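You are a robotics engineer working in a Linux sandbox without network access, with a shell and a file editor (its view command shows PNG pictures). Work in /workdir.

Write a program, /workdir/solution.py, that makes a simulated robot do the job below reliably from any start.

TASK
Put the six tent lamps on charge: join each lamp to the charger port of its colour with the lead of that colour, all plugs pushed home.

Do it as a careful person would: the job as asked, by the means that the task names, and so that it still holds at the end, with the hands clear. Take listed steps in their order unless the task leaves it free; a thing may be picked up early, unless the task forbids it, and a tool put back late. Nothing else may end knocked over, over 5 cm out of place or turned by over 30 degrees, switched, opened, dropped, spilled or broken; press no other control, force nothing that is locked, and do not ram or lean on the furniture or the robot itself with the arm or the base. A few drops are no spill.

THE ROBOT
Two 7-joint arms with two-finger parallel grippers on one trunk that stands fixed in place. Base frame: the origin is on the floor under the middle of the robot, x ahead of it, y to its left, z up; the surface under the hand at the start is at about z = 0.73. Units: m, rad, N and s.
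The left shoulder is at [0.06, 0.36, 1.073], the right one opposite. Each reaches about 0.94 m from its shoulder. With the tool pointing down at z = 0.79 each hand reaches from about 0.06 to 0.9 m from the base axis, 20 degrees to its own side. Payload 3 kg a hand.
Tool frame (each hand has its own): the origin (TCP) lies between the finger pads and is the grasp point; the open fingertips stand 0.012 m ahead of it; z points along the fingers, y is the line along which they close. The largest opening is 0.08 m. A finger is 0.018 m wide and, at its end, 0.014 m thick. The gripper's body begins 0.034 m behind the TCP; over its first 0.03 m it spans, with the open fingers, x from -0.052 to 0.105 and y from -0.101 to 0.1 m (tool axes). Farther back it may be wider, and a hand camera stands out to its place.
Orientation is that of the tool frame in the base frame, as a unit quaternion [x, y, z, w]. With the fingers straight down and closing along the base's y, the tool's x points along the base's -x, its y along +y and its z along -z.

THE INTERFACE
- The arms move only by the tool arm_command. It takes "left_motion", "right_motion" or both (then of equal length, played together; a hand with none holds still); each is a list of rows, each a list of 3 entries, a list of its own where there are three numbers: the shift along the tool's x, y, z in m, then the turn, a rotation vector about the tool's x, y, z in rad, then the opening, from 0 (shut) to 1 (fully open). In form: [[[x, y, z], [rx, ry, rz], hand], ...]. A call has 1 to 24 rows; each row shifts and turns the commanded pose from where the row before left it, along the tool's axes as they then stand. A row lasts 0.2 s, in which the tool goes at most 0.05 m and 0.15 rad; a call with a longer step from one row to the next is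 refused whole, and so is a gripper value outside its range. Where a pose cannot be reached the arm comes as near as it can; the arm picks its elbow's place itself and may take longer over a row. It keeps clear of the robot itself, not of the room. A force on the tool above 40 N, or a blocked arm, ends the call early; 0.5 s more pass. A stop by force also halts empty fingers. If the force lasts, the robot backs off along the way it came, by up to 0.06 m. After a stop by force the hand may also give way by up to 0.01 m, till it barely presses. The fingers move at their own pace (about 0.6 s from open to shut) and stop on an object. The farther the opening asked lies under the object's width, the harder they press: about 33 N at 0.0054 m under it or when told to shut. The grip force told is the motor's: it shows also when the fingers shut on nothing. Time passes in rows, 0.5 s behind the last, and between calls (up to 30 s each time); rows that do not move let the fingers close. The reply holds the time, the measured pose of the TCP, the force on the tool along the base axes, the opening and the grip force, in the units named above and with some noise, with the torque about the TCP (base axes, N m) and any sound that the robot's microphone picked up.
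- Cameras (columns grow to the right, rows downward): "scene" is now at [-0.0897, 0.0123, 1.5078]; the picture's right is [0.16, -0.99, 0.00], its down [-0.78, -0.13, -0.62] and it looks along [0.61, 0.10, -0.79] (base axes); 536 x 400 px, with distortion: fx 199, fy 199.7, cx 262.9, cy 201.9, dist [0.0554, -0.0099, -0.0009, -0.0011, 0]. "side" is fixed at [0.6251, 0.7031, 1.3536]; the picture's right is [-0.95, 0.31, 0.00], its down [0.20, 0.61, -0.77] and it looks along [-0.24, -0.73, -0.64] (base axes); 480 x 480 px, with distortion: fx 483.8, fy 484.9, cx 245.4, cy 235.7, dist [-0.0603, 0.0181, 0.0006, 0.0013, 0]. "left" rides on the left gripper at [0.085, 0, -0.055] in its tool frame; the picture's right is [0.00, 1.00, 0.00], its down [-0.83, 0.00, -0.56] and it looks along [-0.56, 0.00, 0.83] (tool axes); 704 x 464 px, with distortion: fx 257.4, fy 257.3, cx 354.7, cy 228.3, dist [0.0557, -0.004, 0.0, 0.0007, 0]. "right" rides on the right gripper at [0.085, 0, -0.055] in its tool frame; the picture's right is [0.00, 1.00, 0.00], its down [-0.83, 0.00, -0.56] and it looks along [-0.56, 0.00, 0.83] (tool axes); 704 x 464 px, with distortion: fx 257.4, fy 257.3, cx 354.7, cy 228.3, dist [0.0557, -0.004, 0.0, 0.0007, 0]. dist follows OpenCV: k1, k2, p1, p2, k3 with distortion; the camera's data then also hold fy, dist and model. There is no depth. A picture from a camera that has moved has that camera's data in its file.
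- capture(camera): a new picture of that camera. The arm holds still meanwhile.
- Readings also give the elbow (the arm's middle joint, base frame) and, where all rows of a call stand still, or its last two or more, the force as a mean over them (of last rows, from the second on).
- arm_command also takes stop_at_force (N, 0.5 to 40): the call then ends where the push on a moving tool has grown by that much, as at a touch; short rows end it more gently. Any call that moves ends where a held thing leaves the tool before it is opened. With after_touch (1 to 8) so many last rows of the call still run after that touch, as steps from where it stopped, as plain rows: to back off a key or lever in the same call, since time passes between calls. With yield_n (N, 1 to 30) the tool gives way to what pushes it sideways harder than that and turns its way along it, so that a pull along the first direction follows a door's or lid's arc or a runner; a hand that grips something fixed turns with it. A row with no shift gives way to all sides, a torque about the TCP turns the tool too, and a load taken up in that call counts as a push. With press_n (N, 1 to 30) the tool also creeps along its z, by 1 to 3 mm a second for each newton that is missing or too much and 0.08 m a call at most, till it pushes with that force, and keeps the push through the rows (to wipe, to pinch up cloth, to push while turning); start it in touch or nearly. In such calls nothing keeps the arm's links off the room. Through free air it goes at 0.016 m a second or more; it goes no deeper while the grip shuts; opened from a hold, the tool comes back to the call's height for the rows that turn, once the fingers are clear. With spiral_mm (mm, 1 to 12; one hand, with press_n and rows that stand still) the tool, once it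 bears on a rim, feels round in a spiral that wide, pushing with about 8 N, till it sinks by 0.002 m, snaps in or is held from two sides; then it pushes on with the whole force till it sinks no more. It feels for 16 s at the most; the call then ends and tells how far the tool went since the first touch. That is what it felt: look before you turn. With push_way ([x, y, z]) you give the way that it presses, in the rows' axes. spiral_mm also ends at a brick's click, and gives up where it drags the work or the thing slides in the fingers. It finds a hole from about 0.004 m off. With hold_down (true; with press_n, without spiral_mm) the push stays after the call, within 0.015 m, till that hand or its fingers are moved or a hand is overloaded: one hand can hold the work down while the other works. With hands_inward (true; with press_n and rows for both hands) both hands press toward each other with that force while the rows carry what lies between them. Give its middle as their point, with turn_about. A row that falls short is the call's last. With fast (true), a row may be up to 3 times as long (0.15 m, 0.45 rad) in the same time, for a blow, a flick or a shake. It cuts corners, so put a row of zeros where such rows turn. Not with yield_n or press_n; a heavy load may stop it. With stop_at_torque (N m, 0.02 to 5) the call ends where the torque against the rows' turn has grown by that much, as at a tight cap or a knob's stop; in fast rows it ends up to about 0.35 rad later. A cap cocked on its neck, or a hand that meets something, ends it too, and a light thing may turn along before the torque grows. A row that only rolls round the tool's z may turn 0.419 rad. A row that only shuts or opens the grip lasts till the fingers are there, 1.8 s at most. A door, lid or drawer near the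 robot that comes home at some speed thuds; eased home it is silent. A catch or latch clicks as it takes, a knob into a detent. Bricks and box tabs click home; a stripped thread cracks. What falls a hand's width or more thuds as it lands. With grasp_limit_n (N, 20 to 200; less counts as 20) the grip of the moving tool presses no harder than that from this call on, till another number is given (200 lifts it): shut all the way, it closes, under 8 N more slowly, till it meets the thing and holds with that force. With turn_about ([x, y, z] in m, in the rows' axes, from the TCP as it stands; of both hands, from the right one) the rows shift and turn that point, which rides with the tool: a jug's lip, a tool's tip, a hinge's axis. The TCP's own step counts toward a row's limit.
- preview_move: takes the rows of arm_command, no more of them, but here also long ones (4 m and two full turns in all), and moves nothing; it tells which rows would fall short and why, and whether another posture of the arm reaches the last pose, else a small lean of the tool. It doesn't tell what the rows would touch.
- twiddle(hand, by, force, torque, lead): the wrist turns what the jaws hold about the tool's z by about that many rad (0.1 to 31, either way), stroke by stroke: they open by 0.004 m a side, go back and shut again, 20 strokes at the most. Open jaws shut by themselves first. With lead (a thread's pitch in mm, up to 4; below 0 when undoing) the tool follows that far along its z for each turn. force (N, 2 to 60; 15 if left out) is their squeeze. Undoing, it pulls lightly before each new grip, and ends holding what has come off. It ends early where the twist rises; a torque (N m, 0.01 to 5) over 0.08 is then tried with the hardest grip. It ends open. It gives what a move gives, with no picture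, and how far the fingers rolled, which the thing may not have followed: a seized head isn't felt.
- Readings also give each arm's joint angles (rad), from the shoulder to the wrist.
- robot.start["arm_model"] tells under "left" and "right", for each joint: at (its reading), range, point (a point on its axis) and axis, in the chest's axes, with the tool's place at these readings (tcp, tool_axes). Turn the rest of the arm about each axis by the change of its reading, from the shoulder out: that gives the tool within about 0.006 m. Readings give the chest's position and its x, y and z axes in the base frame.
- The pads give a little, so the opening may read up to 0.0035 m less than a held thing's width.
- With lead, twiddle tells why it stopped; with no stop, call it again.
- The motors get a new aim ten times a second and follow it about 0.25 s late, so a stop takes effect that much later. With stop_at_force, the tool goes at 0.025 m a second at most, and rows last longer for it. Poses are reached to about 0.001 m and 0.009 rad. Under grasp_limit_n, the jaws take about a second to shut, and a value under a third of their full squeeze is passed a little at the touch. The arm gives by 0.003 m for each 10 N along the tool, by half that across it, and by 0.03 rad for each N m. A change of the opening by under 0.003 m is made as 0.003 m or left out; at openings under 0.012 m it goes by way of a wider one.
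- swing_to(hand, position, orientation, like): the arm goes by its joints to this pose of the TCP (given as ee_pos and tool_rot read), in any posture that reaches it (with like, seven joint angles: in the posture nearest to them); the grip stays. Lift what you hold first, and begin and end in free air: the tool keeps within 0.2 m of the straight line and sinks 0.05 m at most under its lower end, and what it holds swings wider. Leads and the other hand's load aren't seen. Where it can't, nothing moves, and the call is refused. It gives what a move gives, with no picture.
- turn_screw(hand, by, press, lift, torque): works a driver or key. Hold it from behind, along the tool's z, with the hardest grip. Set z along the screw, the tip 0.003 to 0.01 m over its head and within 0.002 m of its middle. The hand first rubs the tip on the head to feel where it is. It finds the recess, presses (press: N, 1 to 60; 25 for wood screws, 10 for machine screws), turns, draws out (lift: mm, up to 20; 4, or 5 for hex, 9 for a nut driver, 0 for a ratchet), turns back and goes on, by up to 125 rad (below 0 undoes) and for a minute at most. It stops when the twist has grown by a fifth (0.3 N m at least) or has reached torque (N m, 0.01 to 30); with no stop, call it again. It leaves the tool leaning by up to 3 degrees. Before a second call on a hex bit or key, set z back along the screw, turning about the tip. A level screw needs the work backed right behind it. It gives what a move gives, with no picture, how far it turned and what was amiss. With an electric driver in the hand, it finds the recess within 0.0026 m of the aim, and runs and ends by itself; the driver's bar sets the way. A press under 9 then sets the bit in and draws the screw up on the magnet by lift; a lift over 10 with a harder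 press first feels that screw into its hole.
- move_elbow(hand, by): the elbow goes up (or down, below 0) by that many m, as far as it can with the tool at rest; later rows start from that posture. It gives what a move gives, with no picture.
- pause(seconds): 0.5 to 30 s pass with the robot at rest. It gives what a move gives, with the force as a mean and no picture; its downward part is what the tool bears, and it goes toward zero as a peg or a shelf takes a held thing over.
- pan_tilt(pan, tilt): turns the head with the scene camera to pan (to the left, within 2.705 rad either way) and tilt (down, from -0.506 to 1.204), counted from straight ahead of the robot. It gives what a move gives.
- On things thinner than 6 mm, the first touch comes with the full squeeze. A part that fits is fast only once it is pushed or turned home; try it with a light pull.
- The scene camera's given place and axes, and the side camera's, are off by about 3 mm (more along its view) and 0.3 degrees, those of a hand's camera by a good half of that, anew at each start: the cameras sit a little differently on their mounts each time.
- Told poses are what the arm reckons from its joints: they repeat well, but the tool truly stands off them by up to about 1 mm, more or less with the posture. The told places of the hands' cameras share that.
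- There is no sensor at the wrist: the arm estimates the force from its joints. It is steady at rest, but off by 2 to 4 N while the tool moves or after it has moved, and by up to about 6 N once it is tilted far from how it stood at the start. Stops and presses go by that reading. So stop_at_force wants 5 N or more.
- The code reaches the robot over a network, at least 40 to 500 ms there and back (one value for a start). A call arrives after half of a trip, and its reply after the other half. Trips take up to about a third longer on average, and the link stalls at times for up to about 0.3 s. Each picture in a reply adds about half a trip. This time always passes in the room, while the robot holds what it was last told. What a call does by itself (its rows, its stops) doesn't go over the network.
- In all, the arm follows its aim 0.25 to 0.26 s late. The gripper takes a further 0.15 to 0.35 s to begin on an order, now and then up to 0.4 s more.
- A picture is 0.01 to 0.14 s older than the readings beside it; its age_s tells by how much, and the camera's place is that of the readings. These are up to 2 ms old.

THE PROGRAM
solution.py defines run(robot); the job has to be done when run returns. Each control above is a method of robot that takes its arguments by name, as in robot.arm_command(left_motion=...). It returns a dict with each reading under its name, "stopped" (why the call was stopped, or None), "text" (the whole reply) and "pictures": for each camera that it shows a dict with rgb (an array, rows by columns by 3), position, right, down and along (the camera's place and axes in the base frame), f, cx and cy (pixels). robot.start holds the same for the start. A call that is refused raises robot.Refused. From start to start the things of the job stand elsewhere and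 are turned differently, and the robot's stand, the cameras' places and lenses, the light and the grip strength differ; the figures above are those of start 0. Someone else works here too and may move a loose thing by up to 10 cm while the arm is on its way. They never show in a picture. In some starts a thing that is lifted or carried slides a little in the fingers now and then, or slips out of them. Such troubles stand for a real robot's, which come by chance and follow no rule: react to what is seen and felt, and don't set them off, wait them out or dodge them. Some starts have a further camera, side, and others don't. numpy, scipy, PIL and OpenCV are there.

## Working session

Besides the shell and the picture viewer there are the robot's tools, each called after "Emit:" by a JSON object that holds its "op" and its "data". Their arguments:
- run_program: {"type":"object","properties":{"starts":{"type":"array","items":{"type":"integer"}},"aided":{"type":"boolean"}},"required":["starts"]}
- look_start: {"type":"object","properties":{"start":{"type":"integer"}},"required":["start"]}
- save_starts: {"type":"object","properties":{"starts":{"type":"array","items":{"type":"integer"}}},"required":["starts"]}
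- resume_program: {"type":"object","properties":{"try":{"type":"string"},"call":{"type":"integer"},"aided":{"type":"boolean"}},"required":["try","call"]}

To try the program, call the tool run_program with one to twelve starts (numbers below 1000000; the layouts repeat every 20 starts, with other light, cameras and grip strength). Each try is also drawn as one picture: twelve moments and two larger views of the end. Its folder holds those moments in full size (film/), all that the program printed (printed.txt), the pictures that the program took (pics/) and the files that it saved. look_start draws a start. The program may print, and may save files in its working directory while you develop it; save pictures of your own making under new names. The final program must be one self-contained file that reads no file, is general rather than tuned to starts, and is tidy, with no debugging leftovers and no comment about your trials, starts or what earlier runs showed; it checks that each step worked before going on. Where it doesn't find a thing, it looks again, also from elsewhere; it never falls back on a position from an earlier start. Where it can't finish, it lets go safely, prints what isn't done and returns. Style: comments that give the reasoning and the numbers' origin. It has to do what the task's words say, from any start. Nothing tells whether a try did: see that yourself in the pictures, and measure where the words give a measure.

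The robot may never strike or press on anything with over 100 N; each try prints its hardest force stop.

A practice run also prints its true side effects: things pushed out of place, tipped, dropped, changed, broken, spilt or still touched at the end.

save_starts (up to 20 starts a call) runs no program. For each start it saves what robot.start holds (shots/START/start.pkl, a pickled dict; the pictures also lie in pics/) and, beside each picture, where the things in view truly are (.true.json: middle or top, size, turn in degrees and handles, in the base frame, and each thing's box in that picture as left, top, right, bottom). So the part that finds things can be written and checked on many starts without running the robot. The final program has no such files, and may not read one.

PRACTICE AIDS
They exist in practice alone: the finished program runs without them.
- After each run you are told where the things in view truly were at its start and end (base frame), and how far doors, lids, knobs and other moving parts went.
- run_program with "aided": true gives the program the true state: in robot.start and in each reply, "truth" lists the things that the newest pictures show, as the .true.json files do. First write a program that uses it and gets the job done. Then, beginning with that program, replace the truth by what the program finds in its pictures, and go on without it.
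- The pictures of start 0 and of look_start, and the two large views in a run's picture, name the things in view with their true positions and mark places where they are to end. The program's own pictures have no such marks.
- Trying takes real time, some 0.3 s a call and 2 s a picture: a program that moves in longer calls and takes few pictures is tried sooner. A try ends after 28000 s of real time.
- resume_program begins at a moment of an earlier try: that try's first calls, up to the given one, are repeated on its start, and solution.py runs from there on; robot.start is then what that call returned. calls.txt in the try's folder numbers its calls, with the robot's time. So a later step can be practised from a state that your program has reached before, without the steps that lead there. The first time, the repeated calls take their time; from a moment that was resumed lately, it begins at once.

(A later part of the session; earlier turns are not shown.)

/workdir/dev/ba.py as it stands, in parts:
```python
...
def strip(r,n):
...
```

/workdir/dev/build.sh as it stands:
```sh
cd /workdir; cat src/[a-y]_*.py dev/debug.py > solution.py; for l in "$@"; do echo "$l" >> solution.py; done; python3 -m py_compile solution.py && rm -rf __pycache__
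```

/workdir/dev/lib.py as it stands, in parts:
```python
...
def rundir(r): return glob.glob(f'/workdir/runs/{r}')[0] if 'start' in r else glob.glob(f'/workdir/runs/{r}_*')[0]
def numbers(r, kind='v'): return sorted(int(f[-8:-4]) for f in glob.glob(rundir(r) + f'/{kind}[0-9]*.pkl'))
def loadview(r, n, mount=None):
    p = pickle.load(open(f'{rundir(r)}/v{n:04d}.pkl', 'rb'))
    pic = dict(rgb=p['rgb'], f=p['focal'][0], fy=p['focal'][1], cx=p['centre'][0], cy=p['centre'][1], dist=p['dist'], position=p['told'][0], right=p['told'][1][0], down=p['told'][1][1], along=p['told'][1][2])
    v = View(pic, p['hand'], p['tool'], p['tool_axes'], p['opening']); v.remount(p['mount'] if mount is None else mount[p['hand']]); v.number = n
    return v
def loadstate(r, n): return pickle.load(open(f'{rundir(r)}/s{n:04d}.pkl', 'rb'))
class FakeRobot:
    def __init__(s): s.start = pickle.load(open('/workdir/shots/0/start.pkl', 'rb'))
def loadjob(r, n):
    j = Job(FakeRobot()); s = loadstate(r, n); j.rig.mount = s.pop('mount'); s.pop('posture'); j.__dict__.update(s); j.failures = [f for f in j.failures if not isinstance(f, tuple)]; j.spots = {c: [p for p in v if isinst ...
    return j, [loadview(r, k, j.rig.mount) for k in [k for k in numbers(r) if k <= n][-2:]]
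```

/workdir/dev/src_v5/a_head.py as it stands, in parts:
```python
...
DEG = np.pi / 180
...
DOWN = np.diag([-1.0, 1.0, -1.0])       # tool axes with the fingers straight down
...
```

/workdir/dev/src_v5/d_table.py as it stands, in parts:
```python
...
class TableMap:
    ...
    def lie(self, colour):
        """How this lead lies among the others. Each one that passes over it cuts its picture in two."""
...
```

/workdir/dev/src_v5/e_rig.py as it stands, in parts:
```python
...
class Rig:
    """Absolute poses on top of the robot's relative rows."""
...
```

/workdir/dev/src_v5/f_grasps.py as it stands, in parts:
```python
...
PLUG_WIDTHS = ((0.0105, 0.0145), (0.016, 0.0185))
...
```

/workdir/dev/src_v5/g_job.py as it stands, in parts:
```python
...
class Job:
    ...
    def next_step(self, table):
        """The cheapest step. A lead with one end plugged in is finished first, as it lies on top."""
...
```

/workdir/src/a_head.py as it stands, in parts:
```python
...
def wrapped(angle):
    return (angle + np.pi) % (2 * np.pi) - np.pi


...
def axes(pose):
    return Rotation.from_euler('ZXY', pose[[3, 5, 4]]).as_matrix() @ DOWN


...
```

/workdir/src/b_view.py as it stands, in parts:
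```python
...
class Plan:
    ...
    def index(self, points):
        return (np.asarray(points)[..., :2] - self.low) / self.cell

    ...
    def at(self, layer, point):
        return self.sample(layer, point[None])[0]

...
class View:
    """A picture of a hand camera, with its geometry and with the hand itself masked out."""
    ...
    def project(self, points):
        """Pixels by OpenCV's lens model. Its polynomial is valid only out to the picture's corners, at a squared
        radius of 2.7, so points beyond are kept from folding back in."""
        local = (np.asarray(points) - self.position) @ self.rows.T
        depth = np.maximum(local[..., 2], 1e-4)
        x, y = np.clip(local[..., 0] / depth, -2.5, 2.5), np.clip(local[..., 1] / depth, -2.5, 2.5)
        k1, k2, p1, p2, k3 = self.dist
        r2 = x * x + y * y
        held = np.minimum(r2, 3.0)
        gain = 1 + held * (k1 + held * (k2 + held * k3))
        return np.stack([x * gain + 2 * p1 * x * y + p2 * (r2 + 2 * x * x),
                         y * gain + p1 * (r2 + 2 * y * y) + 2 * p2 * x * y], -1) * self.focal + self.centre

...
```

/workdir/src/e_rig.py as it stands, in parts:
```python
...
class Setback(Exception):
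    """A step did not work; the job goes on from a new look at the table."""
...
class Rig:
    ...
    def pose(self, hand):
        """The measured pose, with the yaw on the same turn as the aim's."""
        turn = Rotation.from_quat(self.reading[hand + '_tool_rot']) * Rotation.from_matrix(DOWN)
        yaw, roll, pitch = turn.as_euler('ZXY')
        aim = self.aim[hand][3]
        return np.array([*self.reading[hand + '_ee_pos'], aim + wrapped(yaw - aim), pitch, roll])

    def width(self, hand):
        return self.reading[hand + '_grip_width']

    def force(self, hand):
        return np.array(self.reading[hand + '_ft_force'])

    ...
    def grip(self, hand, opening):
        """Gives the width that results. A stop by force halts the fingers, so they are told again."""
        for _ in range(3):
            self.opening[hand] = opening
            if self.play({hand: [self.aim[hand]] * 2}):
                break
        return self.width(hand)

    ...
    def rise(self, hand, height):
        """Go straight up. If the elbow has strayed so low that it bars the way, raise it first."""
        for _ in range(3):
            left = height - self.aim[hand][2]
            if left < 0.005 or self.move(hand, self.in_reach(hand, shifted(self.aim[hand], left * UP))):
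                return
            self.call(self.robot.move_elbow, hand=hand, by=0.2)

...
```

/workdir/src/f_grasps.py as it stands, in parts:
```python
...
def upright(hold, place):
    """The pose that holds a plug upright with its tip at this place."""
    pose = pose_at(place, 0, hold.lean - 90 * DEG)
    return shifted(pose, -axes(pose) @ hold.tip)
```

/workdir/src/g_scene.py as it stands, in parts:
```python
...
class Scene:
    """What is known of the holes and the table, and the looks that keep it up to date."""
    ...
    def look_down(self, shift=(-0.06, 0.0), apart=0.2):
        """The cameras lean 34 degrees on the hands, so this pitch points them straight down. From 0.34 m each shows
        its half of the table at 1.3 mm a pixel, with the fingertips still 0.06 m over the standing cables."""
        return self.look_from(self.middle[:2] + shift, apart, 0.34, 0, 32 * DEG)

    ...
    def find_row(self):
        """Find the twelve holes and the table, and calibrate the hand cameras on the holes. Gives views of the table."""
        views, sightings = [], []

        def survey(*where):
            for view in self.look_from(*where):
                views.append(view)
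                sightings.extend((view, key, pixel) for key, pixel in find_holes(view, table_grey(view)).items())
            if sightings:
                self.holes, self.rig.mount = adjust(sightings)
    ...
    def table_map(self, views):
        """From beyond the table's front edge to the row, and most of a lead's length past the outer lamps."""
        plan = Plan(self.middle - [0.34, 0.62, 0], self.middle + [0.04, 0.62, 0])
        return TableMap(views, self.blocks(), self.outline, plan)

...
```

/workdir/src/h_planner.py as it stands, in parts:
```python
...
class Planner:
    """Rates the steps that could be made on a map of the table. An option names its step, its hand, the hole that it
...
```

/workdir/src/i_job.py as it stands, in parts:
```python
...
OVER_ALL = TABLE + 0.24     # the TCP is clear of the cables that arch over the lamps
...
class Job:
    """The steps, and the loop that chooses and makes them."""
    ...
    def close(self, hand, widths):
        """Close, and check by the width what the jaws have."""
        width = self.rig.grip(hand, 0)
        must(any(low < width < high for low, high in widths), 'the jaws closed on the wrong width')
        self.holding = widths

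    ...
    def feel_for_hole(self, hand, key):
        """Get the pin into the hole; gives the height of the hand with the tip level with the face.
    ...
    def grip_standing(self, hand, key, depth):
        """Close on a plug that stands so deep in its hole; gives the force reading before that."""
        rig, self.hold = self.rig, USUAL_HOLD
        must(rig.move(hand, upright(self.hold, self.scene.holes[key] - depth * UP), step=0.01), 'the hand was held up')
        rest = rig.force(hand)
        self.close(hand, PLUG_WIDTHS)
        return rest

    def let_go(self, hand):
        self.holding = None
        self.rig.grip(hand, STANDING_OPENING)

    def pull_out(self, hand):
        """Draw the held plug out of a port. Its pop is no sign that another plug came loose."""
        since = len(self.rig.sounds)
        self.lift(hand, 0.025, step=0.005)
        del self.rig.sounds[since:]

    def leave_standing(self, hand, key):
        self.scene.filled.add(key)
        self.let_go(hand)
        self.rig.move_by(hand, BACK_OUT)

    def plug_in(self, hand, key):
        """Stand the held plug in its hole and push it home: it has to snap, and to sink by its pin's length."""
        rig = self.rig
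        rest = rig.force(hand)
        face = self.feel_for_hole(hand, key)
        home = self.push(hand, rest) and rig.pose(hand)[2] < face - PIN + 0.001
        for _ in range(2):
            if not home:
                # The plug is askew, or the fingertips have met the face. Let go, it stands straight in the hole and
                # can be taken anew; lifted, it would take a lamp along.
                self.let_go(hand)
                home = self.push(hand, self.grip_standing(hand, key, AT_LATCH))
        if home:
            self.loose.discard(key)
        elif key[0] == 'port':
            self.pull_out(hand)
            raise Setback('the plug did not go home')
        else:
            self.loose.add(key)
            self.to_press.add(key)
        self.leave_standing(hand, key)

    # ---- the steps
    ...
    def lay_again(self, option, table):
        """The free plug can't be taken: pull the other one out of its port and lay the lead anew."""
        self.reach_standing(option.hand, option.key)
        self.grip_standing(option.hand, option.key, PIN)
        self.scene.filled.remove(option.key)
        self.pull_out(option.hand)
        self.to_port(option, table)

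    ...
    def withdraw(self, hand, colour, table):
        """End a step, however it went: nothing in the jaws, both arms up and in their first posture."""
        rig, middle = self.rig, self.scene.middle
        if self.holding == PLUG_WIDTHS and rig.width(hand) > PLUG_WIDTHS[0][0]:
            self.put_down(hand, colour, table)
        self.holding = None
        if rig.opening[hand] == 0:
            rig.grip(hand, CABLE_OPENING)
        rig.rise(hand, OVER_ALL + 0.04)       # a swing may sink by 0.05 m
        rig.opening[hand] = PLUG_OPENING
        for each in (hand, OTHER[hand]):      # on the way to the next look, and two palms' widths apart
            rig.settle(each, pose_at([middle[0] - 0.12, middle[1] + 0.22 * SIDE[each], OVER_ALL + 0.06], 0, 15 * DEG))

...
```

```bash
cd /workdir; python3 - <<'EOF'
def sub(p, *pairs):
    s = open(p).read()
    for a, b in pairs:
        assert s.count(a) == 1, (p, a, s.count(a))
        s = s.replace(a, b)
    open(p, 'w').write(s)
sub('src/g_scene.py', ('Find the twelve holes and the table, and calibrate the hand cameras on the holes. Gives views of the table.', 'Find the twelve holes and the table, and calibrate the cameras on the holes. Gives views of the table.'),
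    ('so this pitch points them straight down. From 0.34 m each shows\n        its half', 'so this pitch points them about straight down. From 0.34 m each\n        shows its half'),
    ("shows its half of the table at 1.3 mm a pixel, with the fingertips still 0.06 m over the standing cables.", "shows its half of the table at 1.3 mm a pixel, with the fingertips still over the standing cables."))
sub('src/b_view.py', ('radius of 2.7, so', 'radius of under 3, so'))
sub('src/i_job.py',
 ('''        rest = rig.force(hand)
        self.close(hand, PLUG_WIDTHS)
        return rest
''', '''        rest = rig.force(hand)
        try:
            self.close(hand, PLUG_WIDTHS)
        finally:
            if rig.width(hand) < PLUG_WIDTHS[0][0]:       # there is no plug after all
                self.scene.filled.discard(key)
        return rest
'''),
 ('''    def pull_out(self, hand):
        """Draw the held plug out of a port. Its pop is no sign that another plug came loose."""
        since = len(self.rig.sounds)
''', '''    def pull_out(self, hand, key):
        """Draw the held plug out of a port. Its pop is no sign that another plug came loose."""
        since = len(self.rig.sounds)
        self.scene.filled.remove(key)
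'''),
 ('''    def leave_standing(self, hand, key):
        self.scene.filled.add(key)
        self.let_go(hand)
''', '''    def leave_standing(self, hand):
        self.let_go(hand)
'''),
 ('''        face = self.feel_for_hole(hand, key)
''', '''        face = self.feel_for_hole(hand, key)
        for keys in (self.scene.filled, self.loose, self.to_press):
            keys.add(key)
'''),
 ('''            self.loose.discard(key)
        elif key[0] == 'port':
            self.pull_out(hand)
            raise Setback('the plug did not go home')
        else:
            self.loose.add(key)
            self.to_press.add(key)
        self.leave_standing(hand, key)
''', '''            self.loose.remove(key)
            self.to_press.remove(key)
        elif key[0] == 'port':
            self.pull_out(hand, key)
            raise Setback('the plug did not go home')
        self.leave_standing(hand)
'''),
 ('''        self.scene.filled.remove(option.key)
        self.pull_out(option.hand)
''', '''        self.pull_out(option.hand, option.key)
'''),
 ('''            self.loose.discard(key)
        self.leave_standing(hand, key)
''', '''            self.loose.discard(key)
        self.leave_standing(hand)
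'''),
 ('rig.rise(hand, OVER_ALL + 0.04)       # a swing may sink by 0.05 m', 'rig.rise(hand, OVER_ALL + 0.05)       # a swing may sink by so much'))
EOF
cat > dev/debug.py <<'EOF'


# ==== development logging (not part of the final program)
import builtins, pickle, time as _time
np.set_printoptions(precision=4, suppress=True, linewidth=200)
_T0 = _time.time()
def log(*a):
    with open('log.txt', 'a') as f: builtins.print(*a, file=f)
def deg(p): return f'[{p[0]:.4f} {p[1]:.4f} {p[2]:.4f} | {p[3]/DEG:.0f} {p[4]/DEG:.0f} {p[5]/DEG:.0f}]'
_play = Rig.play
_calls = [0]; _robot = []; _job = []
def _extra(r): return [l[:330] for l in r['text'].split('\n') if not l.startswith(('time', 'left_', 'right_', 'chest', 'head', 'left joints', 'right joints', 'stops'))]
class Spy:
    def __init__(s, r): s._r = r; s.start = r.start; s.Refused = r.Refused; _robot.append(s)
    def __getattr__(s, n):
        def f(**k):
            _calls[0] += 1
            try: r = getattr(s._r, n)(**k)
            except s.Refused as e:
                log('   REFUSED', n, e); raise
            if n in ('swing_to', 'move_elbow'):
                h = k['hand']; log(f"   #{_calls[0]} t={r['time']:.0f} {n} {h} el{np.round(r[h+'_elbow'],2)} q{np.round(r[h+'_joint angles'],1)}", _extra(r) or '')
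            return r
        return f
def _logged(self, tracks, **o):
    ok = _play(self, tracks, **o); r = self.reading
    for h in tracks:
        log(f"   #{_calls[0]} t={r['time']:.0f}/{_time.time()-_T0:.0f} {h[0]} {deg(self.pose(h))} e{((self.pose(h)-tracks[h][-1])[:3]*1000).round(1)} F{r[h+'_ft_force']} w{self.width(h)} q{np.round(r[h+'_joint angles'],1)}", {k: v for k, v in o.items() if k != 'push_way'} or '', _extra(r) or '')
    return ok
Rig.play = _logged
_look = Rig.look
def _looked(self, hand):
    v = _look(self, hand); v.number = _calls[0]; log('   look', hand, _calls[0]); p = self.pose(hand)
    pickle.dump(dict(v.__dict__, rgb=v.rgb.astype(np.uint8), clear=None, mount=self.mount[hand], tool=p[:3], tool_axes=axes(p), opening=self.width(hand)), open(f'v{_calls[0]:04d}.pkl', 'wb'))
    return v
Rig.look = _looked
_next = Planner.next_step
def _nexted(self, table):
    pickle.dump({k: v for k, v in self.scene.__dict__.items() if k != 'rig'} | dict(spots=self.spots, failures=[Record(hand=f.hand, key=f.key, at=f.at) for f in self.tried], mount=self.rig.mount, posture=self.rig.posture), open(f's{_calls[0]:04d}.pkl', 'wb'))
    o = _next(self, table)
    if o: log('STEP', o.step, o.hand, o.key, 'cost', round(float(o.cost), 2), 'at', o.at[:2].round(3), 'buried', table.lie(o.key[1]).covered, f'{table.lie(o.key[1]).bare_from(o.plug.point if hasattr(o, "plug") else o.at):.2f}', 'lean', round(getattr(o, 'lean', 0) / DEG), *(['way', round(wrapped(o.way) / DEG), o.far] if hasattr(o, 'far') else ['SLIDE'] if getattr(o, 'run_up', 0) else []), 'call', _calls[0])
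    else: log('STEP none', len(self.scene.filled))
    return o
Planner.next_step = _nexted
def _wrap(cls, name, show):
    f = getattr(cls, name)
    def g(self, *a, **k):
        r = f(self, *a, **k); t = show(self, r, *a, **k)
        if t: log(name, t)
        return r
    setattr(cls, name, g)
_wrap(Scene, 'same_plug', lambda j, r, h, p, w: f'{((r.point - p.point)[:2] * 1000).round(1)} {wrapped(r.yaw - p.yaw) / DEG:.0f} q{r.quality:.2f}' if r else 'NONE')
_wrap(Job, 'feel_for_hole', lambda j, r, h, k: f'{k} face {(r - upright(j.hold, j.scene.holes[k])[2]) * 1000:.1f} peck {((j.rig.aim[h] - upright(j.hold, j.scene.holes[k]))[:2] * 1000).round()} sank {(r - j.rig.pose(h)[2]) * 1000:.1f}' + (j.__dict__.update(_face=r) or ''))
_wrap(Job, 'push', lambda j, r, h, rest: f'{r} depth {(getattr(j, "_face", 0) - j.rig.pose(h)[2]) * 1000:.1f}')
_wrap(Job, 'grip_standing', lambda j, r, h, k, d: f'{k}')
_wrap(Job, 'press_again', lambda j, r, o, t: f'{o.key}')
_wrap(Scene, 'find_row', lambda j, r: f'{j.middle} {len(j.holes)} mounts {[(m * 1000).round(1) for m in j.rig.mount.values()]}')
_sight = Job.sight_hole
def _sighted(self, hand, key):
    before, n = self.scene.holes[key].copy(), _calls[0]; r = _sight(self, hand, key)
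    log('sight_hole', key, r, ((self.scene.holes[key] - before) * 1000).round(1), 'calls', _calls[0] - n); return r
Job.sight_hole = _sighted
_review = Scene.review_holes
def _reviewed(self, views):
    h, f = dict(self.holes), set(self.filled); _review(self, views)
    for k in h:
        if np.any(h[k] != self.holes[k]): log('REVIEW moved', k, ((self.holes[k] - h[k]) * 1000).round(1))
    if f != self.filled: log('REVIEW open', f - self.filled)
Scene.review_holes = _reviewed
MAX_SETBACKS = 99
_setbacks = [0]
class _Abort(BaseException): pass
_withdraw = Job.withdraw
def _withdrawn(self, *a):
    _withdraw(self, *a)
    if _setbacks[0] >= MAX_SETBACKS:
        self.scene.look_down(); raise _Abort
Job.withdraw = _withdrawn
# test of the recovery: open the jaws for a moment at a random carry
SLIPS = 0
_carry = Job.carry; _slip = Record(left=None, count=0, rng=None)
def _carried(self, hand, *way, **k):
    if SLIPS and _slip.rng is None:
        _slip.rng = np.random.default_rng(int(abs(sum(_robot[0].start['pictures']['scene']['position'])) * 1e6))
        _slip.left = set(_slip.rng.choice(75, SLIPS, replace=False).tolist())
    _slip.count += 1
    if SLIPS and _slip.count - 1 in _slip.left:
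        import sys
        log('INJECT slip before carry', _slip.count, 'from', sys._getframe(1).f_code.co_name, sys._getframe(2).f_code.co_name, deg(self.rig.aim[hand]), 'call', _calls[0])
        self.rig.grip(hand, 0.022); self.rig.grip(hand, 0)
    return _carry(self, hand, *way, **k)
Job.carry = _carried
_work = Job.work
def _worked(self):
    try: _work(self)
    except Exception:
        import traceback; log(traceback.format_exc()); raise
Job.work = _worked
def print(*a):
    builtins.print(*a); log('PRINT', *a); _setbacks[0] += ' lead: ' in str(a[0])
_run = run
def run(robot):
    try: _run(Spy(robot))
    except _Abort: print('aborted')
EOF
python3 - <<'EOF'
p='/workdir/dev/lib.py';s=open(p).read()
s=s.replace("v = View(pic, p['hand'], p['tool'], p['tool_axes'], p['opening'])","y, ro, pi = Rotation.from_matrix(p['tool_axes'] @ DOWN).as_euler('ZXY'); v = View(pic, p['hand'], np.r_[p['tool'], y, pi, ro], p['opening'])")
i=s.index("def loadjob")
s=s[:i]+'''def loadjob(r, n):
    j = Job(FakeRobot()); s = loadstate(r, n); j.rig.mount = s['mount']; j.planner.tried = s['failures']; j.planner.spots = s['spots']
    for k in ('holes', 'filled', 'middle', 'outline', 'grey'): setattr(j.scene, k, s[k])
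    return j, [loadview(r, k, j.rig.mount) for k in [k for k in numbers(r) if k <= n][-2:]]
'''
open(p,'w').write(s)
EOF
cat > dev/t40.py <<'EOF'
from lib import *
import re
for st in sys.argv[1:]:
    r=f'027_start{st}'; logged={int(l.split()[-1]):l.strip() for l in open(rundir(r)+'/log.txt') if l.startswith('STEP') and 'none' not in l}
    bad=0
    for n,l in logged.items():
        j,v=loadjob(r,n); t=j.scene.table_map(v); o=j.planner.next_step(t)
        me=f"STEP {o.step} {o.hand} {o.key} cost {round(float(o.cost),2)} at {o.at[:2].round(3)}" if o else 'none'
        if not l.startswith(me): bad+=1; print(' ',n,me,'|',l)
    print(r,len(logged),'differ',bad,flush=True)
EOF
cd dev; (timeout 550 python3 t40.py 65 66 73 > o1.txt 2>&1 &) ; timeout 550 python3 t40.py 76 82 79 > o2.txt 2>&1; sleep 20; cat o1.txt o2.txt
```

```text
027_start65 18 differ 0
  222 STEP connect left ('lamp', 'blue') cost 1.33 at [0.542 0.14 ] | STEP connect left ('lamp', 'blue') cost 1.32 at [0.542 0.14 ] buried 0 1.00 lean 35 call 222
  250 STEP connect right ('port', 'green') cost 4.19 at [ 0.485 -0.116] | STEP connect right ('port', 'green') cost 4.18 at [ 0.485 -0.116] buried 1 0.60 lean 45 SLIDE call 250
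  403 STEP rake right ('port', 'red') cost 2.47 at [ 0.596 -0.074] | STEP rake right ('port', 'red') cost 2.46 at [ 0.596 -0.074] buried 0 1.00 lean 0 way 172 0.04 call 403
027_start66 17 differ 3
027_start73 15 differ 0
  43 STEP connect left ('lamp', 'green') cost 0.82 at [ 0.51  -0.123] | STEP connect left ('lamp', 'green') cost 0.81 at [ 0.51  -0.123] buried 0 1.00 lean 35 call 43
027_start76 15 differ 1
027_start82 14 differ 0
  327 STEP connect left ('lamp', 'yellow') cost 0.44 at [ 0.433 -0.056] | STEP connect left ('lamp', 'yellow') cost 0.43 at [ 0.433 -0.056] buried 0 1.00 lean 35 call 327
027_start79 15 differ 1
```

```bash
cd /workdir; bash dev/build.sh "MAX_SETBACKS = 9" "SLIPS = 2"; tail -3 solution.py
```

```text
    except _Abort: print('aborted')
MAX_SETBACKS = 9
SLIPS = 2
```

Emit:
{"op": "run_program", "data": {"starts": [1,3,9,11,12,20,27,28,34,35,36,66]}}

```text
start 1: the program ran to its end; ended at 1042 s after 518 calls; force stops 0; side effects: none; picture: runs/028_start1/film.png
truly, at the start (base frame, m): red lead middle [0.466, -0.209, 0.733]; red plug middle [0.482, -0.076, 0.736], turned 81.0 degrees; red plug middle [0.515, -0.084, 0.736], turned 45.0 degrees; yellow lead middle [0.298, 0.302, 0.728]; yellow plug middle [0.336, 0.173, 0.736], turned -124.0 degrees; yellow plug middle [0.367, 0.187, 0.736], turned -160.0 degrees; green lead middle [0.412, -0.082, 0.737]; green plug middle [0.343, 0.031, 0.736], turned 93.0 degrees; green plug middle [0.375, 0.043, 0.736], turned -70.0 degrees; blue lead middle [0.482, 0.282, 0.733]; blue plug middle [0.483, 0.148, 0.736], turned 112.0 degrees; blue plug middle [0.516, 0.153, 0.736], turned 78.0 degrees; orange lead middle [0.411, -0.159, 0.733]; orange plug middle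 [0.402, -0.025, 0.736], turned -70.0 degrees; orange plug middle [0.436, -0.027, 0.736], turned 86.0 degrees; white lead middle [0.429, 0.175, 0.733]
truly, at the end (base frame, m): red lead middle [0.614, 0.268, 0.85]; red plug middle [0.583, 0.106, 0.814], turned 1.0 degrees; red plug middle [0.579, 0.362, 0.838], turned 91.0 degrees; yellow lead middle [0.614, 0.163, 0.851]; yellow plug middle [0.58, 0.034, 0.814], turned 1.0 degrees; yellow plug middle [0.579, 0.29, 0.838], turned 91.0 degrees; green lead middle [0.558, 0.158, 0.812]; green plug middle [0.585, 0.142, 0.814], turned -1.0 degrees; green plug middle [0.579, 0.218, 0.838], turned -180.0 degrees; blue lead middle [0.563, 0.003, 0.83]; blue plug middle [0.581, 0.07, 0.814], turned -89.0 degrees; blue plug middle [0.58, -0.118, 0.838], turned 0.0 degrees; orange lead middle [0.649, -0.111, 0.818]; orange plug middle [0.576, -0.038, 0.814], turned 0.0 degrees; orange plug middle [0.58, -0.19, 0.838], turned 180.0 degrees; white lead middle [0.615, -0.153, 0.817]
yellow lead: the lead slipped out
yellow lead: something is under the fingers
green lead: something is under the fingers
yellow lead: the lead slipped out
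All six lamps are on charge.

start 3: the program ran to its end; ended at 800 s after 441 calls; force stops 0; side effects: none; picture: runs/028_start3/film.png
truly, at the start (base frame, m): red lead middle [0.554, -0.158, 0.733]; red plug middle [0.539, -0.028, 0.736], turned 124.0 degrees; red plug middle [0.572, -0.023, 0.736], turned 76.0 degrees; yellow lead middle [0.381, 0.208, 0.733]; yellow plug middle [0.38, 0.074, 0.736], turned 98.0 degrees; yellow plug middle [0.414, 0.078, 0.736], turned 144.0 degrees; green lead middle [0.388, -0.146, 0.733]; green plug middle [0.385, -0.012, 0.736], turned 75.0 degrees; green plug middle [0.419, -0.015, 0.736], turned 103.0 degrees; blue lead middle [0.518, 0.263, 0.733]; blue plug middle [0.531, 0.13, 0.736], turned -177.0 degrees; blue plug middle [0.564, 0.137, 0.736], turned 80.0 degrees; orange lead middle [0.455, -0.199, 0.733]; orange plug middle [0.458, -0.065, 0.736], turned 89.0 degrees; orange plug middle [0.492, -0.07, 0.736], turned 127.0 degrees; white lead middle [0.518, 0.186, 0.736]
truly, at the end (base frame, m): red lead middle [0.599, 0.267, 0.834]; red plug middle [0.628, 0.104, 0.814], turned 1.0 degrees; red plug middle [0.63, 0.361, 0.838], turned -180.0 degrees; yellow lead middle [0.697, 0.156, 0.836]; yellow plug middle [0.629, 0.032, 0.814], turned -179.0 degrees; yellow plug middle [0.63, 0.29, 0.838], turned 1.0 degrees; green lead middle [0.691, 0.191, 0.816]; green plug middle [0.627, 0.14, 0.814], turned 0.0 degrees; green plug middle [0.63, 0.218, 0.838], turned 180.0 degrees; blue lead middle [0.699, -0.044, 0.819]; blue plug middle [0.628, 0.068, 0.814], turned 90.0 degrees; blue plug middle [0.631, -0.118, 0.838], turned -89.0 degrees; orange lead middle [0.693, -0.111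, 0.809]; orange plug middle [0.629, -0.04, 0.814], turned 0.0 degrees; orange plug middle [0.63, -0.19, 0.838], turned 180.0 degrees; white lead middle [0.67, -0.14, 0.839]
blue lead: the lead slipped out
blue lead: the lead slipped out
All six lamps are on charge.

start 9: the program ran to its end; ended at 693 s after 370 calls; force stops 0; side effects: lamp lead blue a on the floor; lamp lead blue b on the floor; picture: runs/028_start9/film.png
truly, at the start (base frame, m): red lead middle [0.582, -0.136, 0.733]; red plug middle [0.597, -0.006, 0.736], turned -108.0 degrees; red plug middle [0.623, -0.007, 0.736], turned 81.0 degrees; yellow lead middle [0.477, 0.259, 0.733]; yellow plug middle [0.449, 0.127, 0.736], turned 134.0 degrees; yellow plug middle [0.483, 0.126, 0.736], turned -178.0 degrees; green lead middle [0.415, -0.231, 0.732]; green plug middle [0.439, -0.098, 0.736], turned -22.0 degrees; green plug middle [0.471, -0.109, 0.736], turned -21.0 degrees; blue lead middle [0.599, 0.22, 0.733]; blue plug middle [0.59, 0.086, 0.736], turned 108.0 degrees; blue plug middle [0.624, 0.088, 0.736], turned 74.0 degrees; orange lead middle [0.552, -0.176, 0.733]; orange plug middle [0.518, -0.039, 0.736], turned 74.0 degrees; orange plug middle [0.547, -0.052, 0.736], turned 18.0 degrees; white lead middle [0.488, 0.183, 0.733]
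truly, at the end (base frame, m): red lead middle [0.73, 0.247, 0.844]; red plug middle [0.685, 0.113, 0.814], turned 0.0 degrees; red plug middle [0.68, 0.362, 0.838], turned 180.0 degrees; yellow lead middle [0.746, 0.154, 0.832]; yellow plug middle [0.68, 0.289, 0.838], turned 91.0 degrees; yellow plug middle [0.683, 0.041, 0.814], turned 179.0 degrees; green lead middle [0.74, 0.205, 0.815]; green plug middle [0.686, 0.149, 0.814], turned 0.0 degrees; green plug middle [0.68, 0.218, 0.838], turned 179.0 degrees; blue lead middle [0.415, 0.523, 0.005]; blue plug middle [0.564, 0.409, 0.007], turned -99.0 degrees; blue plug middle [0.219, 0.475, 0.006], turned -135.0 degrees; orange lead middle [0.743, -0.117, 0.806]; orange plug middle [0.681, -0.031, 0.814], turned 0.0 degrees; orange plug middle [0.681, -0.189, 0.838], turned -90.0 degrees; white lead middle [0.713, -0.149, 0.834]
yellow lead: the lead slipped out
blue lead: the lead slipped out
Not done: no plug in the blue port.
Not done: no plug in the blue lamp.

start 11: the program ran to its end; ended at 871 s after 482 calls; force stops 0; side effects: none; picture: runs/028_start11/film.png
truly, at the start (base frame, m): red lead middle [0.6, -0.286, 0.733]; red plug middle [0.58, -0.155, 0.736], turned 119.0 degrees; red plug middle [0.614, -0.151, 0.736], turned 77.0 degrees; yellow lead middle [0.508, 0.245, 0.733]; yellow plug middle [0.461, 0.119, 0.736], turned 78.0 degrees; yellow plug middle [0.494, 0.111, 0.736], turned 124.0 degrees; green lead middle [0.465, -0.305, 0.733]; green plug middle [0.447, -0.172, 0.736], turned 82.0 degrees; green plug middle [0.481, -0.172, 0.736], turned 14.0 degrees; blue lead middle [0.6, 0.108, 0.733]; blue plug middle [0.582, -0.025, 0.736], turned 104.0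 degrees; blue plug middle [0.616, -0.026, 0.736], turned 70.0 degrees; orange lead middle [0.516, -0.223, 0.733]; orange plug middle [0.509, -0.089, 0.736], turned 77.0 degrees; orange plug middle [0.543, -0.092, 0.736], turned 171.0 degrees; white lead middle [0.511, 0.118, 0.733]
truly, at the end (base frame, m): red lead middle [0.715, 0.158, 0.841]; red plug middle [0.68, 0.004, 0.814], turned -1.0 degrees; red plug middle [0.68, 0.262, 0.838], turned -180.0 degrees; yellow lead middle [0.74, 0.052, 0.827]; yellow plug middle [0.68, -0.068, 0.814], turned -179.0 degrees; yellow plug middle [0.68, 0.19, 0.838], turned -1.0 degrees; green lead middle [0.739, 0.087, 0.811]; green plug middle [0.68, 0.118, 0.838], turned 180.0 degrees; green plug middle [0.68, 0.04, 0.814], turned -1.0 degrees; blue lead middle [0.726, -0.152, 0.853]; blue plug middle [0.68, -0.032, 0.814], turned 180.0 degrees; blue plug middle [0.68, -0.218, 0.838], turned 0.0 degrees; orange lead middle [0.73, -0.217, 0.816]; orange plug middle [0.68, -0.29, 0.838], turned 179.0 degrees; orange plug middle [0.68, -0.14, 0.814], turned -90.0 degrees; white lead middle [0.737, -0.241, 0.822]
white lead: the lead slipped out
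orange lead: the lead slipped out
All six lamps are on charge.

start 12: the program ran to its end; ended at 930 s after 452 calls; force stops 0; side effects: none; picture: runs/028_start12/film.png
truly, at the start (base frame, m): red lead middle [0.497, -0.262, 0.733]; red plug middle [0.473, -0.13, 0.736], turned 122.0 degrees; red plug middle [0.507, -0.128, 0.736], turned 59.0 degrees; yellow lead middle [0.32, 0.203, 0.732]; yellow plug middle [0.341, 0.071, 0.736], turned 174.0 degrees; yellow plug middle [0.373, 0.081, 0.736], turned -176.0 degrees; green lead middle [0.353, -0.258, 0.733]; green plug middle [0.353, -0.123, 0.736], turned 74.0 degrees; green plug middle [0.387, -0.128, 0.736], turned 22.0 degrees; blue lead middle [0.509, 0.196, 0.733]; blue plug middle [0.487, 0.063, 0.736], turned 102.0 degrees; blue plug middle [0.521, 0.062, 0.736], turned 68.0 degrees; orange lead middle [0.416, -0.178, 0.733]; orange plug middle [0.384, -0.048, 0.736], turned -171.0 degrees; orange plug middle [0.417, -0.057, 0.736], turned -7.0 degrees; white lead middle [0.433, 0.17, 0.733]
truly, at the end (base frame, m): red lead middle [0.622, 0.195, 0.846]; red plug middle [0.58, 0.054, 0.814], turned 0.0 degrees; red plug middle [0.58, 0.313, 0.838], turned 180.0 degrees; yellow lead middle [0.641, 0.107, 0.824]; yellow plug middle [0.58, -0.018, 0.814], turned -180.0 degrees; yellow plug middle [0.58, 0.24, 0.838], turned 0.0 degrees; green lead middle [0.649, 0.139, 0.821]; green plug middle [0.58, 0.168, 0.838], turned -180.0 degrees; green plug middle [0.58, 0.09, 0.814], turned 0.0 degrees; blue lead middle [0.615, -0.106, 0.829]; blue plug middle [0.58, 0.018, 0.814], turned 180.0 degrees; blue plug middle [0.581, -0.167, 0.838], turned 0.0 degrees;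 orange lead middle [0.603, -0.226, 0.836]; orange plug middle [0.58, -0.239, 0.838], turned -180.0 degrees; orange plug middle [0.58, -0.09, 0.814], turned -1.0 degrees; white lead middle [0.554, -0.212, 0.815]
white lead: the lead slipped out
solution.py:446: RuntimeWarning: Mean of empty slice.
  bare_from=lambda point: (pieces[own] == self.plan.sample(pieces, point[None], order=0)).mean())
  ret = ret.dtype.type(ret / rcount)
All six lamps are on charge.

start 20: the program ran to its end; ended at 957 s after 508 calls; force stops 2, the hardest at 48 N; side effects: none; picture: runs/028_start20/film.png
truly, at the start (base frame, m): red lead middle [0.539, -0.05, 0.733]; red plug middle [0.534, 0.084, 0.736], turned 53.0 degrees; red plug middle [0.568, 0.082, 0.736], turned 122.0 degrees; yellow lead middle [0.377, 0.317, 0.733]; yellow plug middle [0.39, 0.183, 0.736], turned 154.0 degrees; yellow plug middle [0.423, 0.191, 0.736], turned 155.0 degrees; green lead middle [0.388, -0.038, 0.733]; green plug middle [0.385, 0.096, 0.736], turned 76.0 degrees; green plug middle [0.418, 0.093, 0.736], turned 104.0 degrees; blue lead middle [0.56, 0.311, 0.733]; blue plug middle [0.544, 0.179, 0.736], turned 22.0 degrees; blue plug middle [0.572, 0.177, 0.736], turned 9.0 degrees; orange lead middle [0.501, -0.172, 0.733]; orange plug middle [0.474, -0.04, 0.736], turned 105.0 degrees; orange plug middle [0.508, -0.038, 0.737], turned -84.0 degrees; white lead middle [0.508, 0.312, 0.733]
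truly, at the end (base frame, m): red lead middle [0.681, 0.295, 0.844]; red plug middle [0.634, 0.148, 0.814], turned -90.0 degrees; red plug middle [0.63, 0.411, 0.838], turned 180.0 degrees; yellow lead middle [0.605, 0.178, 0.827]; yellow plug middle [0.629, 0.339, 0.838], turned -92.0 degrees; yellow plug middle [0.631, 0.076, 0.814], turned -179.0 degrees; green lead middle [0.691, 0.23, 0.815]; green plug middle [0.635, 0.184, 0.814], turned 1.0 degrees; green plug middle [0.631, 0.268, 0.838], turned -180.0 degrees; blue lead middle [0.702, 0.027, 0.823]; blue plug middle [0.634, 0.112, 0.814], turned -180.0 degrees; blue plug middle [0.631, -0.068, 0.838], turned 0.0 degrees; orange lead middle [0.692, -0.062, 0.813]; orange plug middle [0.629, 0.004, 0.814], turned 0.0 degrees; orange plug middle [0.63, -0.14, 0.838], turned 179.0 degrees; white lead middle [0.673, -0.097, 0.84]
yellow lead: the lead slipped out
solution.py:446: RuntimeWarning: Mean of empty slice.
  bare_from=lambda point: (pieces[own] == self.plan.sample(pieces, point[None], order=0)).mean())
  ret = ret.dtype.type(ret / rcount)
red lead: the lead slipped out
blue lead: the rake was held up
All six lamps are on charge.

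start 27: the program ran to its end; ended at 756 s after 398 calls; force stops 1, the hardest at 40 N; side effects: none; picture: runs/028_start27/film.png
truly, at the start (base frame, m): red lead middle [0.665, -0.146, 0.733]; red plug middle [0.636, -0.019, 0.736], turned 140.0 degrees; red plug middle [0.669, -0.01, 0.736], turned 82.0 degrees; yellow lead middle [0.501, 0.197, 0.733]; yellow plug middle [0.476, 0.065, 0.736], turned 87.0 degrees; yellow plug middle [0.51, 0.063, 0.736], turned 134.0 degrees; green lead middle [0.505, -0.215, 0.733]; green plug middle [0.483, -0.083, 0.736], turned 84.0 degrees; green plug middle [0.517, -0.082, 0.736], turned 111.0 degrees; blue lead middle [0.651, 0.262, 0.733]; blue plug middle [0.631, 0.134, 0.736], turned -92.0 degrees; blue plug middle [0.661, 0.126, 0.736], turned 77.0 degrees; orange lead middle [0.558, -0.141, 0.733]; orange plug middle [0.539, -0.006, 0.736], turned 101.0 degrees; orange plug middle [0.572, -0.012, 0.736], turned 83.0 degrees; white lead middle [0.578, 0.192, 0.733]
truly, at the end (base frame, m): red lead middle [0.7, 0.217, 0.833]; red plug middle [0.73, 0.054, 0.814], turned 0.0 degrees; red plug middle [0.73, 0.312, 0.838], turned -179.0 degrees; yellow lead middle [0.792, 0.105, 0.828]; yellow plug middle [0.73, -0.018, 0.814], turned 179.0 degrees; yellow plug middle [0.73, 0.24, 0.838], turned 1.0 degrees; green lead middle [0.797, 0.152, 0.821]; green plug middle [0.73, 0.09, 0.814], turned 0.0 degrees; green plug middle [0.731, 0.168, 0.838], turned 180.0 degrees; blue lead middle [0.781, -0.097, 0.852]; blue plug middle [0.73, 0.018, 0.814], turned -180.0 degrees; blue plug middle [0.729, -0.168, 0.838], turned 1.0 degrees; orange lead middle [0.215, -0.188, 0.041]; orange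 plug middle [0.128, -0.116, 0.052], turned 140.0 degrees; orange plug middle [0.179, -0.144, 0.052], turned -46.0 degrees; white lead middle [0.747, -0.218, 0.855]
orange lead: the lead slipped out
orange lead: the lead slipped out
Not done: no plug in the orange port.
Not done: no plug in the orange lamp.

start 28: the program ran to its end; ended at 1202 s after 569 calls; force stops 0; side effects: none; picture: runs/028_start28/film.png
truly, at the start (base frame, m): red lead middle [0.703, -0.188, 0.733]; red plug middle [0.686, -0.057, 0.736], turned 122.0 degrees; red plug middle [0.72, -0.053, 0.736], turned 76.0 degrees; yellow lead middle [0.529, 0.186, 0.733]; yellow plug middle [0.529, 0.052, 0.736], turned 98.0 degrees; yellow plug middle [0.563, 0.056, 0.736], turned 145.0 degrees; green lead middle [0.595, -0.26, 0.733]; green plug middle [0.558, -0.131, 0.736], turned 91.0 degrees; green plug middle [0.592, -0.126, 0.736], turned 113.0 degrees; blue lead middle [0.678, 0.18, 0.733]; blue plug middle [0.686, 0.046, 0.736], turned 115.0 degrees; blue plug middle [0.719, 0.053, 0.736], turned 81.0 degrees; orange lead middle [0.612, -0.177, 0.733]; orange plug middle [0.593, -0.048, 0.736], turned 30.0 degrees; orange plug middle [0.627, -0.046, 0.736], turned 86.0 degrees; white lead middle [0.581, 0.239, 0.733]
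truly, at the end (base frame, m): red lead middle [0.83, 0.166, 0.827]; red plug middle [0.78, 0.054, 0.814], turned 1.0 degrees; red plug middle [0.78, 0.312, 0.838], turned -180.0 degrees; yellow lead middle [0.838, 0.1, 0.835]; yellow plug middle [0.78, 0.24, 0.838], turned 0.0 degrees; yellow plug middle [0.78, -0.018, 0.814], turned -180.0 degrees; green lead middle [0.829, 0.156, 0.807]; green plug middle [0.779, 0.168, 0.838], turned -180.0 degrees; green plug middle [0.78, 0.09, 0.814], turned -1.0 degrees; blue lead middle [0.84, -0.081, 0.85]; blue plug middle [0.78, 0.018, 0.814], turned -180.0 degrees; blue plug middle [0.78, -0.168, 0.838], turned 1.0 degrees; orange lead middle [0.844, -0.184, 0.814]; orange plug middle [0.78, -0.09, 0.814], turned -1.0 degrees; orange plug middle [0.78, -0.24, 0.838], turned -180.0 degrees; white lead middle [0.812, -0.206, 0.831]
yellow lead: the lead slipped out
yellow lead: the lead slipped out
All six lamps are on charge.

start 34: the program ran to its end; ended at 1176 s after 545 calls; force stops 0; side effects: none; picture: runs/028_start34/film.png
truly, at the start (base frame, m): red lead middle [0.557, -0.07, 0.733]; red plug middle [0.531, 0.061, 0.736], turned 123.0 degrees; red plug middle [0.565, 0.064, 0.736], turned 60.0 degrees; yellow lead middle [0.37, 0.271, 0.732]; yellow plug middle [0.379, 0.137, 0.736], turned 145.0 degrees; yellow plug middle [0.412, 0.144, 0.736], turned 173.0 degrees; green lead middle [0.396, -0.072, 0.733]; green plug middle [0.378, 0.061, 0.736], turned 82.0 degrees; green plug middle [0.412, 0.061, 0.736], turned 110.0 degrees; blue lead middle [0.547, 0.357, 0.733]; blue plug middle [0.531, 0.223, 0.736], turned 106.0 degrees; blue plug middle [0.565, 0.224, 0.736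], turned 71.0 degrees; orange lead middle [0.473, -0.075, 0.733]; orange plug middle [0.458, 0.059, 0.736], turned 96.0 degrees; orange plug middle [0.492, 0.058, 0.736], turned 134.0 degrees; white lead middle [0.507, 0.285, 0.733]
truly, at the end (base frame, m): red lead middle [0.676, 0.302, 0.84]; red plug middle [0.63, 0.154, 0.814], turned 0.0 degrees; red plug middle [0.63, 0.412, 0.838], turned 180.0 degrees; yellow lead middle [0.67, 0.224, 0.843]; yellow plug middle [0.63, 0.34, 0.838], turned -1.0 degrees; yellow plug middle [0.63, 0.082, 0.814], turned -180.0 degrees; green lead middle [0.682, 0.219, 0.816]; green plug middle [0.63, 0.19, 0.814], turned 0.0 degrees; green plug middle [0.63, 0.269, 0.838], turned -179.0 degrees; blue lead middle [0.638, 0.067, 0.853]; blue plug middle [0.63, 0.118, 0.814], turned -180.0 degrees; blue plug middle [0.629, -0.068, 0.838], turned -1.0 degrees; orange lead middle [0.701, -0.064, 0.815]; orange plug middle [0.63, 0.01, 0.814], turned 0.0 degrees; orange plug middle [0.63, -0.14, 0.838], turned 179.0 degrees; white lead middle [0.642, -0.035, 0.862]
white lead: the plug sits wrongly in the fingers
white lead: the lead slipped out
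solution.py:446: RuntimeWarning: Mean of empty slice.
  bare_from=lambda point: (pieces[own] == self.plan.sample(pieces, point[None], order=0)).mean())
  ret = ret.dtype.type(ret / rcount)
All six lamps are on charge.

start 35: the program ran to its end; ended at 962 s after 521 calls; force stops 0; side effects: none; picture: runs/028_start35/film.png
truly, at the start (base frame, m): red lead middle [0.517, -0.168, 0.733]; red plug middle [0.485, -0.043, 0.736], turned 158.0 degrees; red plug middle [0.517, -0.032, 0.736], turned 84.0 degrees; yellow lead middle [0.331, 0.209, 0.733]; yellow plug middle [0.342, 0.075, 0.736], turned 119.0 degrees; yellow plug middle [0.375, 0.083, 0.736], turned 150.0 degrees; green lead middle [0.372, -0.305, 0.733]; green plug middle [0.363, -0.171, 0.736], turned 78.0 degrees; green plug middle [0.397, -0.173, 0.736], turned 106.0 degrees; blue lead middle [0.488, 0.181, 0.733]; blue plug middle [0.478, 0.047, 0.736], turned 108.0 degrees; blue plug middle [0.512, 0.049, 0.736], turned 74.0 degrees; orange lead middle [0.447, -0.153, 0.733]; orange plug middle [0.397, -0.028, 0.736], turned 112.0 degrees; orange plug middle [0.429, -0.02, 0.736], turned 150.0 degrees; white lead middle [0.417, 0.181, 0.733]
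truly, at the end (base frame, m): red lead middle [0.549, 0.217, 0.833]; red plug middle [0.58, 0.054, 0.814], turned 0.0 degrees; red plug middle [0.58, 0.312, 0.838], turned -180.0 degrees; yellow lead middle [0.617, 0.13, 0.834]; yellow plug middle [0.58, -0.018, 0.814], turned -179.0 degrees; yellow plug middle [0.58, 0.24, 0.838], turned -1.0 degrees; green lead middle [0.64, 0.136, 0.813]; green plug middle [0.58, 0.168, 0.838], turned 180.0 degrees; green plug middle [0.58, 0.09, 0.814], turned -1.0 degrees; blue lead middle [0.648, -0.075, 0.824]; blue plug middle [0.58, 0.018, 0.814], turned -179.0 degrees; blue plug middle [0.579, -0.168, 0.838], turned 91.0 degrees; orange lead middle [0.63, -0.18, 0.813]; orange plug middle [0.58, -0.09, 0.814], turned -1.0 degrees; orange plug middle [0.58, -0.24, 0.838], turned -180.0 degrees; white lead middle [0.622, -0.197, 0.834]
orange lead: something is under the fingers
orange lead: something is under the fingers
orange lead: the jaws closed on the wrong width
blue lead: the lead slipped out
solution.py:446: RuntimeWarning: Mean of empty slice.
  bare_from=lambda point: (pieces[own] == self.plan.sample(pieces, point[None], order=0)).mean())
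  ret = ret.dtype.type(ret / rcount)
blue lead: something is under the fingers
blue lead: something is under the fingers
All six lamps are on charge.

start 36: the program ran to its end; ended at 975 s after 530 calls; force stops 1, the hardest at 40 N; side effects: none; picture: runs/028_start36/film.png
truly, at the start (base frame, m): red lead middle [0.605, -0.196, 0.733]; red plug middle [0.591, -0.065, 0.736], turned 119.0 degrees; red plug middle [0.625, -0.061, 0.736], turned 78.0 degrees; yellow lead middle [0.473, 0.09, 0.733]; yellow plug middle [0.429, -0.037, 0.736], turned 79.0 degrees; yellow plug middle [0.462, -0.044, 0.736], turned 126.0 degrees; green lead middle [0.485, -0.24, 0.733]; green plug middle [0.432, -0.116, 0.736], turned 96.0 degrees; green plug middle [0.465, -0.107, 0.736], turned 125.0 degrees; blue lead middle [0.592, 0.165, 0.733]; blue plug middle [0.586, 0.031, 0.736], turned 109.0 degrees; blue plug middle [0.62, 0.033, 0.736], turned 75.0 degrees; orange lead middle [0.539, -0.318, 0.734]; orange plug middle [0.514, -0.205, 0.736], turned -61.0 degrees; orange plug middle [0.543, -0.188, 0.736], turned 65.0 degrees; white lead middle [0.538, 0.136, 0.733]
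truly, at the end (base frame, m): red lead middle [0.728, 0.146, 0.849]; red plug middle [0.688, -0.005, 0.814], turned 0.0 degrees; red plug middle [0.68, 0.262, 0.838], turned 180.0 degrees; yellow lead middle [0.746, 0.052, 0.83]; yellow plug middle [0.688, -0.077, 0.814], turned -180.0 degrees; yellow plug middle [0.68, 0.19, 0.838], turned 0.0 degrees; green lead middle [0.742, 0.089, 0.815]; green plug middle [0.689, 0.031, 0.814], turned 1.0 degrees; green plug middle [0.68, 0.118, 0.838], turned 179.0 degrees; blue lead middle [0.739, -0.15, 0.847]; blue plug middle [0.688, -0.041, 0.814], turned 179.0 degrees; blue plug middle [0.679, -0.217, 0.838], turned 2.0 degrees; orange lead middle [0.702, -0.233, 0.863]; orange plug middle [0.687, -0.149, 0.814], turned 179.0 degrees; orange plug middle [0.681, -0.289, 0.838], turned 117.0 degrees; white lead middle [0.704, -0.281, 0.841]
orange lead: something is under the fingers
orange lead: the port was not felt
All six lamps are on charge.

start 66: the program ran to its end; ended at 656 s after 369 calls; force stops 0; side effects: lamp lead red a on the floor; lamp lead red b on the floor; picture: runs/028_start66/film.png
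truly, at the start (base frame, m): red lead middle [0.641, -0.142, 0.733]; red plug middle [0.64, -0.009, 0.736], turned 115.0 degrees; red plug middle [0.672, -0.012, 0.736], turned 156.0 degrees; yellow lead middle [0.507, 0.137, 0.733]; yellow plug middle [0.486, 0.004, 0.736], turned 78.0 degrees; yellow plug middle [0.52, 0.003, 0.736], turned 119.0 degrees; green lead middle [0.565, -0.276, 0.733]; green plug middle [0.503, -0.155, 0.736], turned 111.0 degrees; green plug middle [0.536, -0.147, 0.736], turned -50.0 degrees; blue lead middle [0.62, 0.221, 0.733]; blue plug middle [0.636, 0.088, 0.736], turned -96.0 degrees; blue plug middle [0.669, 0.095, 0.736], turned 102.0 degrees; orange lead middle [0.598, -0.209, 0.734]; orange plug middle [0.565, -0.081, 0.736], turned -16.0 degrees; orange plug middle [0.598, -0.074, 0.736], turned -42.0 degrees; white lead middle [0.538, 0.145, 0.743]
truly, at the end (base frame, m): red lead middle [0.446, -0.233, 0.004]; red plug middle [0.546, -0.202, 0.006], turned -177.0 degrees; red plug middle [0.434, -0.362, 0.009], turned -52.0 degrees; yellow lead middle [0.799, 0.109, 0.836]; yellow plug middle [0.73, -0.018, 0.814], turned -179.0 degrees; yellow plug middle [0.73, 0.24, 0.838], turned 0.0 degrees; green lead middle [0.785, 0.111, 0.826]; green plug middle [0.73, 0.09, 0.814], turned 0.0 degrees; green plug middle [0.73, 0.168, 0.838], turned 90.0 degrees; blue lead middle [0.784, -0.094, 0.854]; blue plug middle [0.73, 0.018, 0.814], turned 180.0 degrees; blue plug middle [0.73, -0.168, 0.838], turned 0.0 degrees; orange lead middle [0.81, -0.154, 0.835]; orange plug middle [0.73, -0.09, 0.814], turned 0.0 degrees; orange plug middle [0.731, -0.24, 0.838], turned 90.0 degrees; white lead middle [0.787, -0.177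, 0.828]
red lead: the lead slipped out
Not done: no plug in the red port.
Not done: no plug in the red lamp.
```

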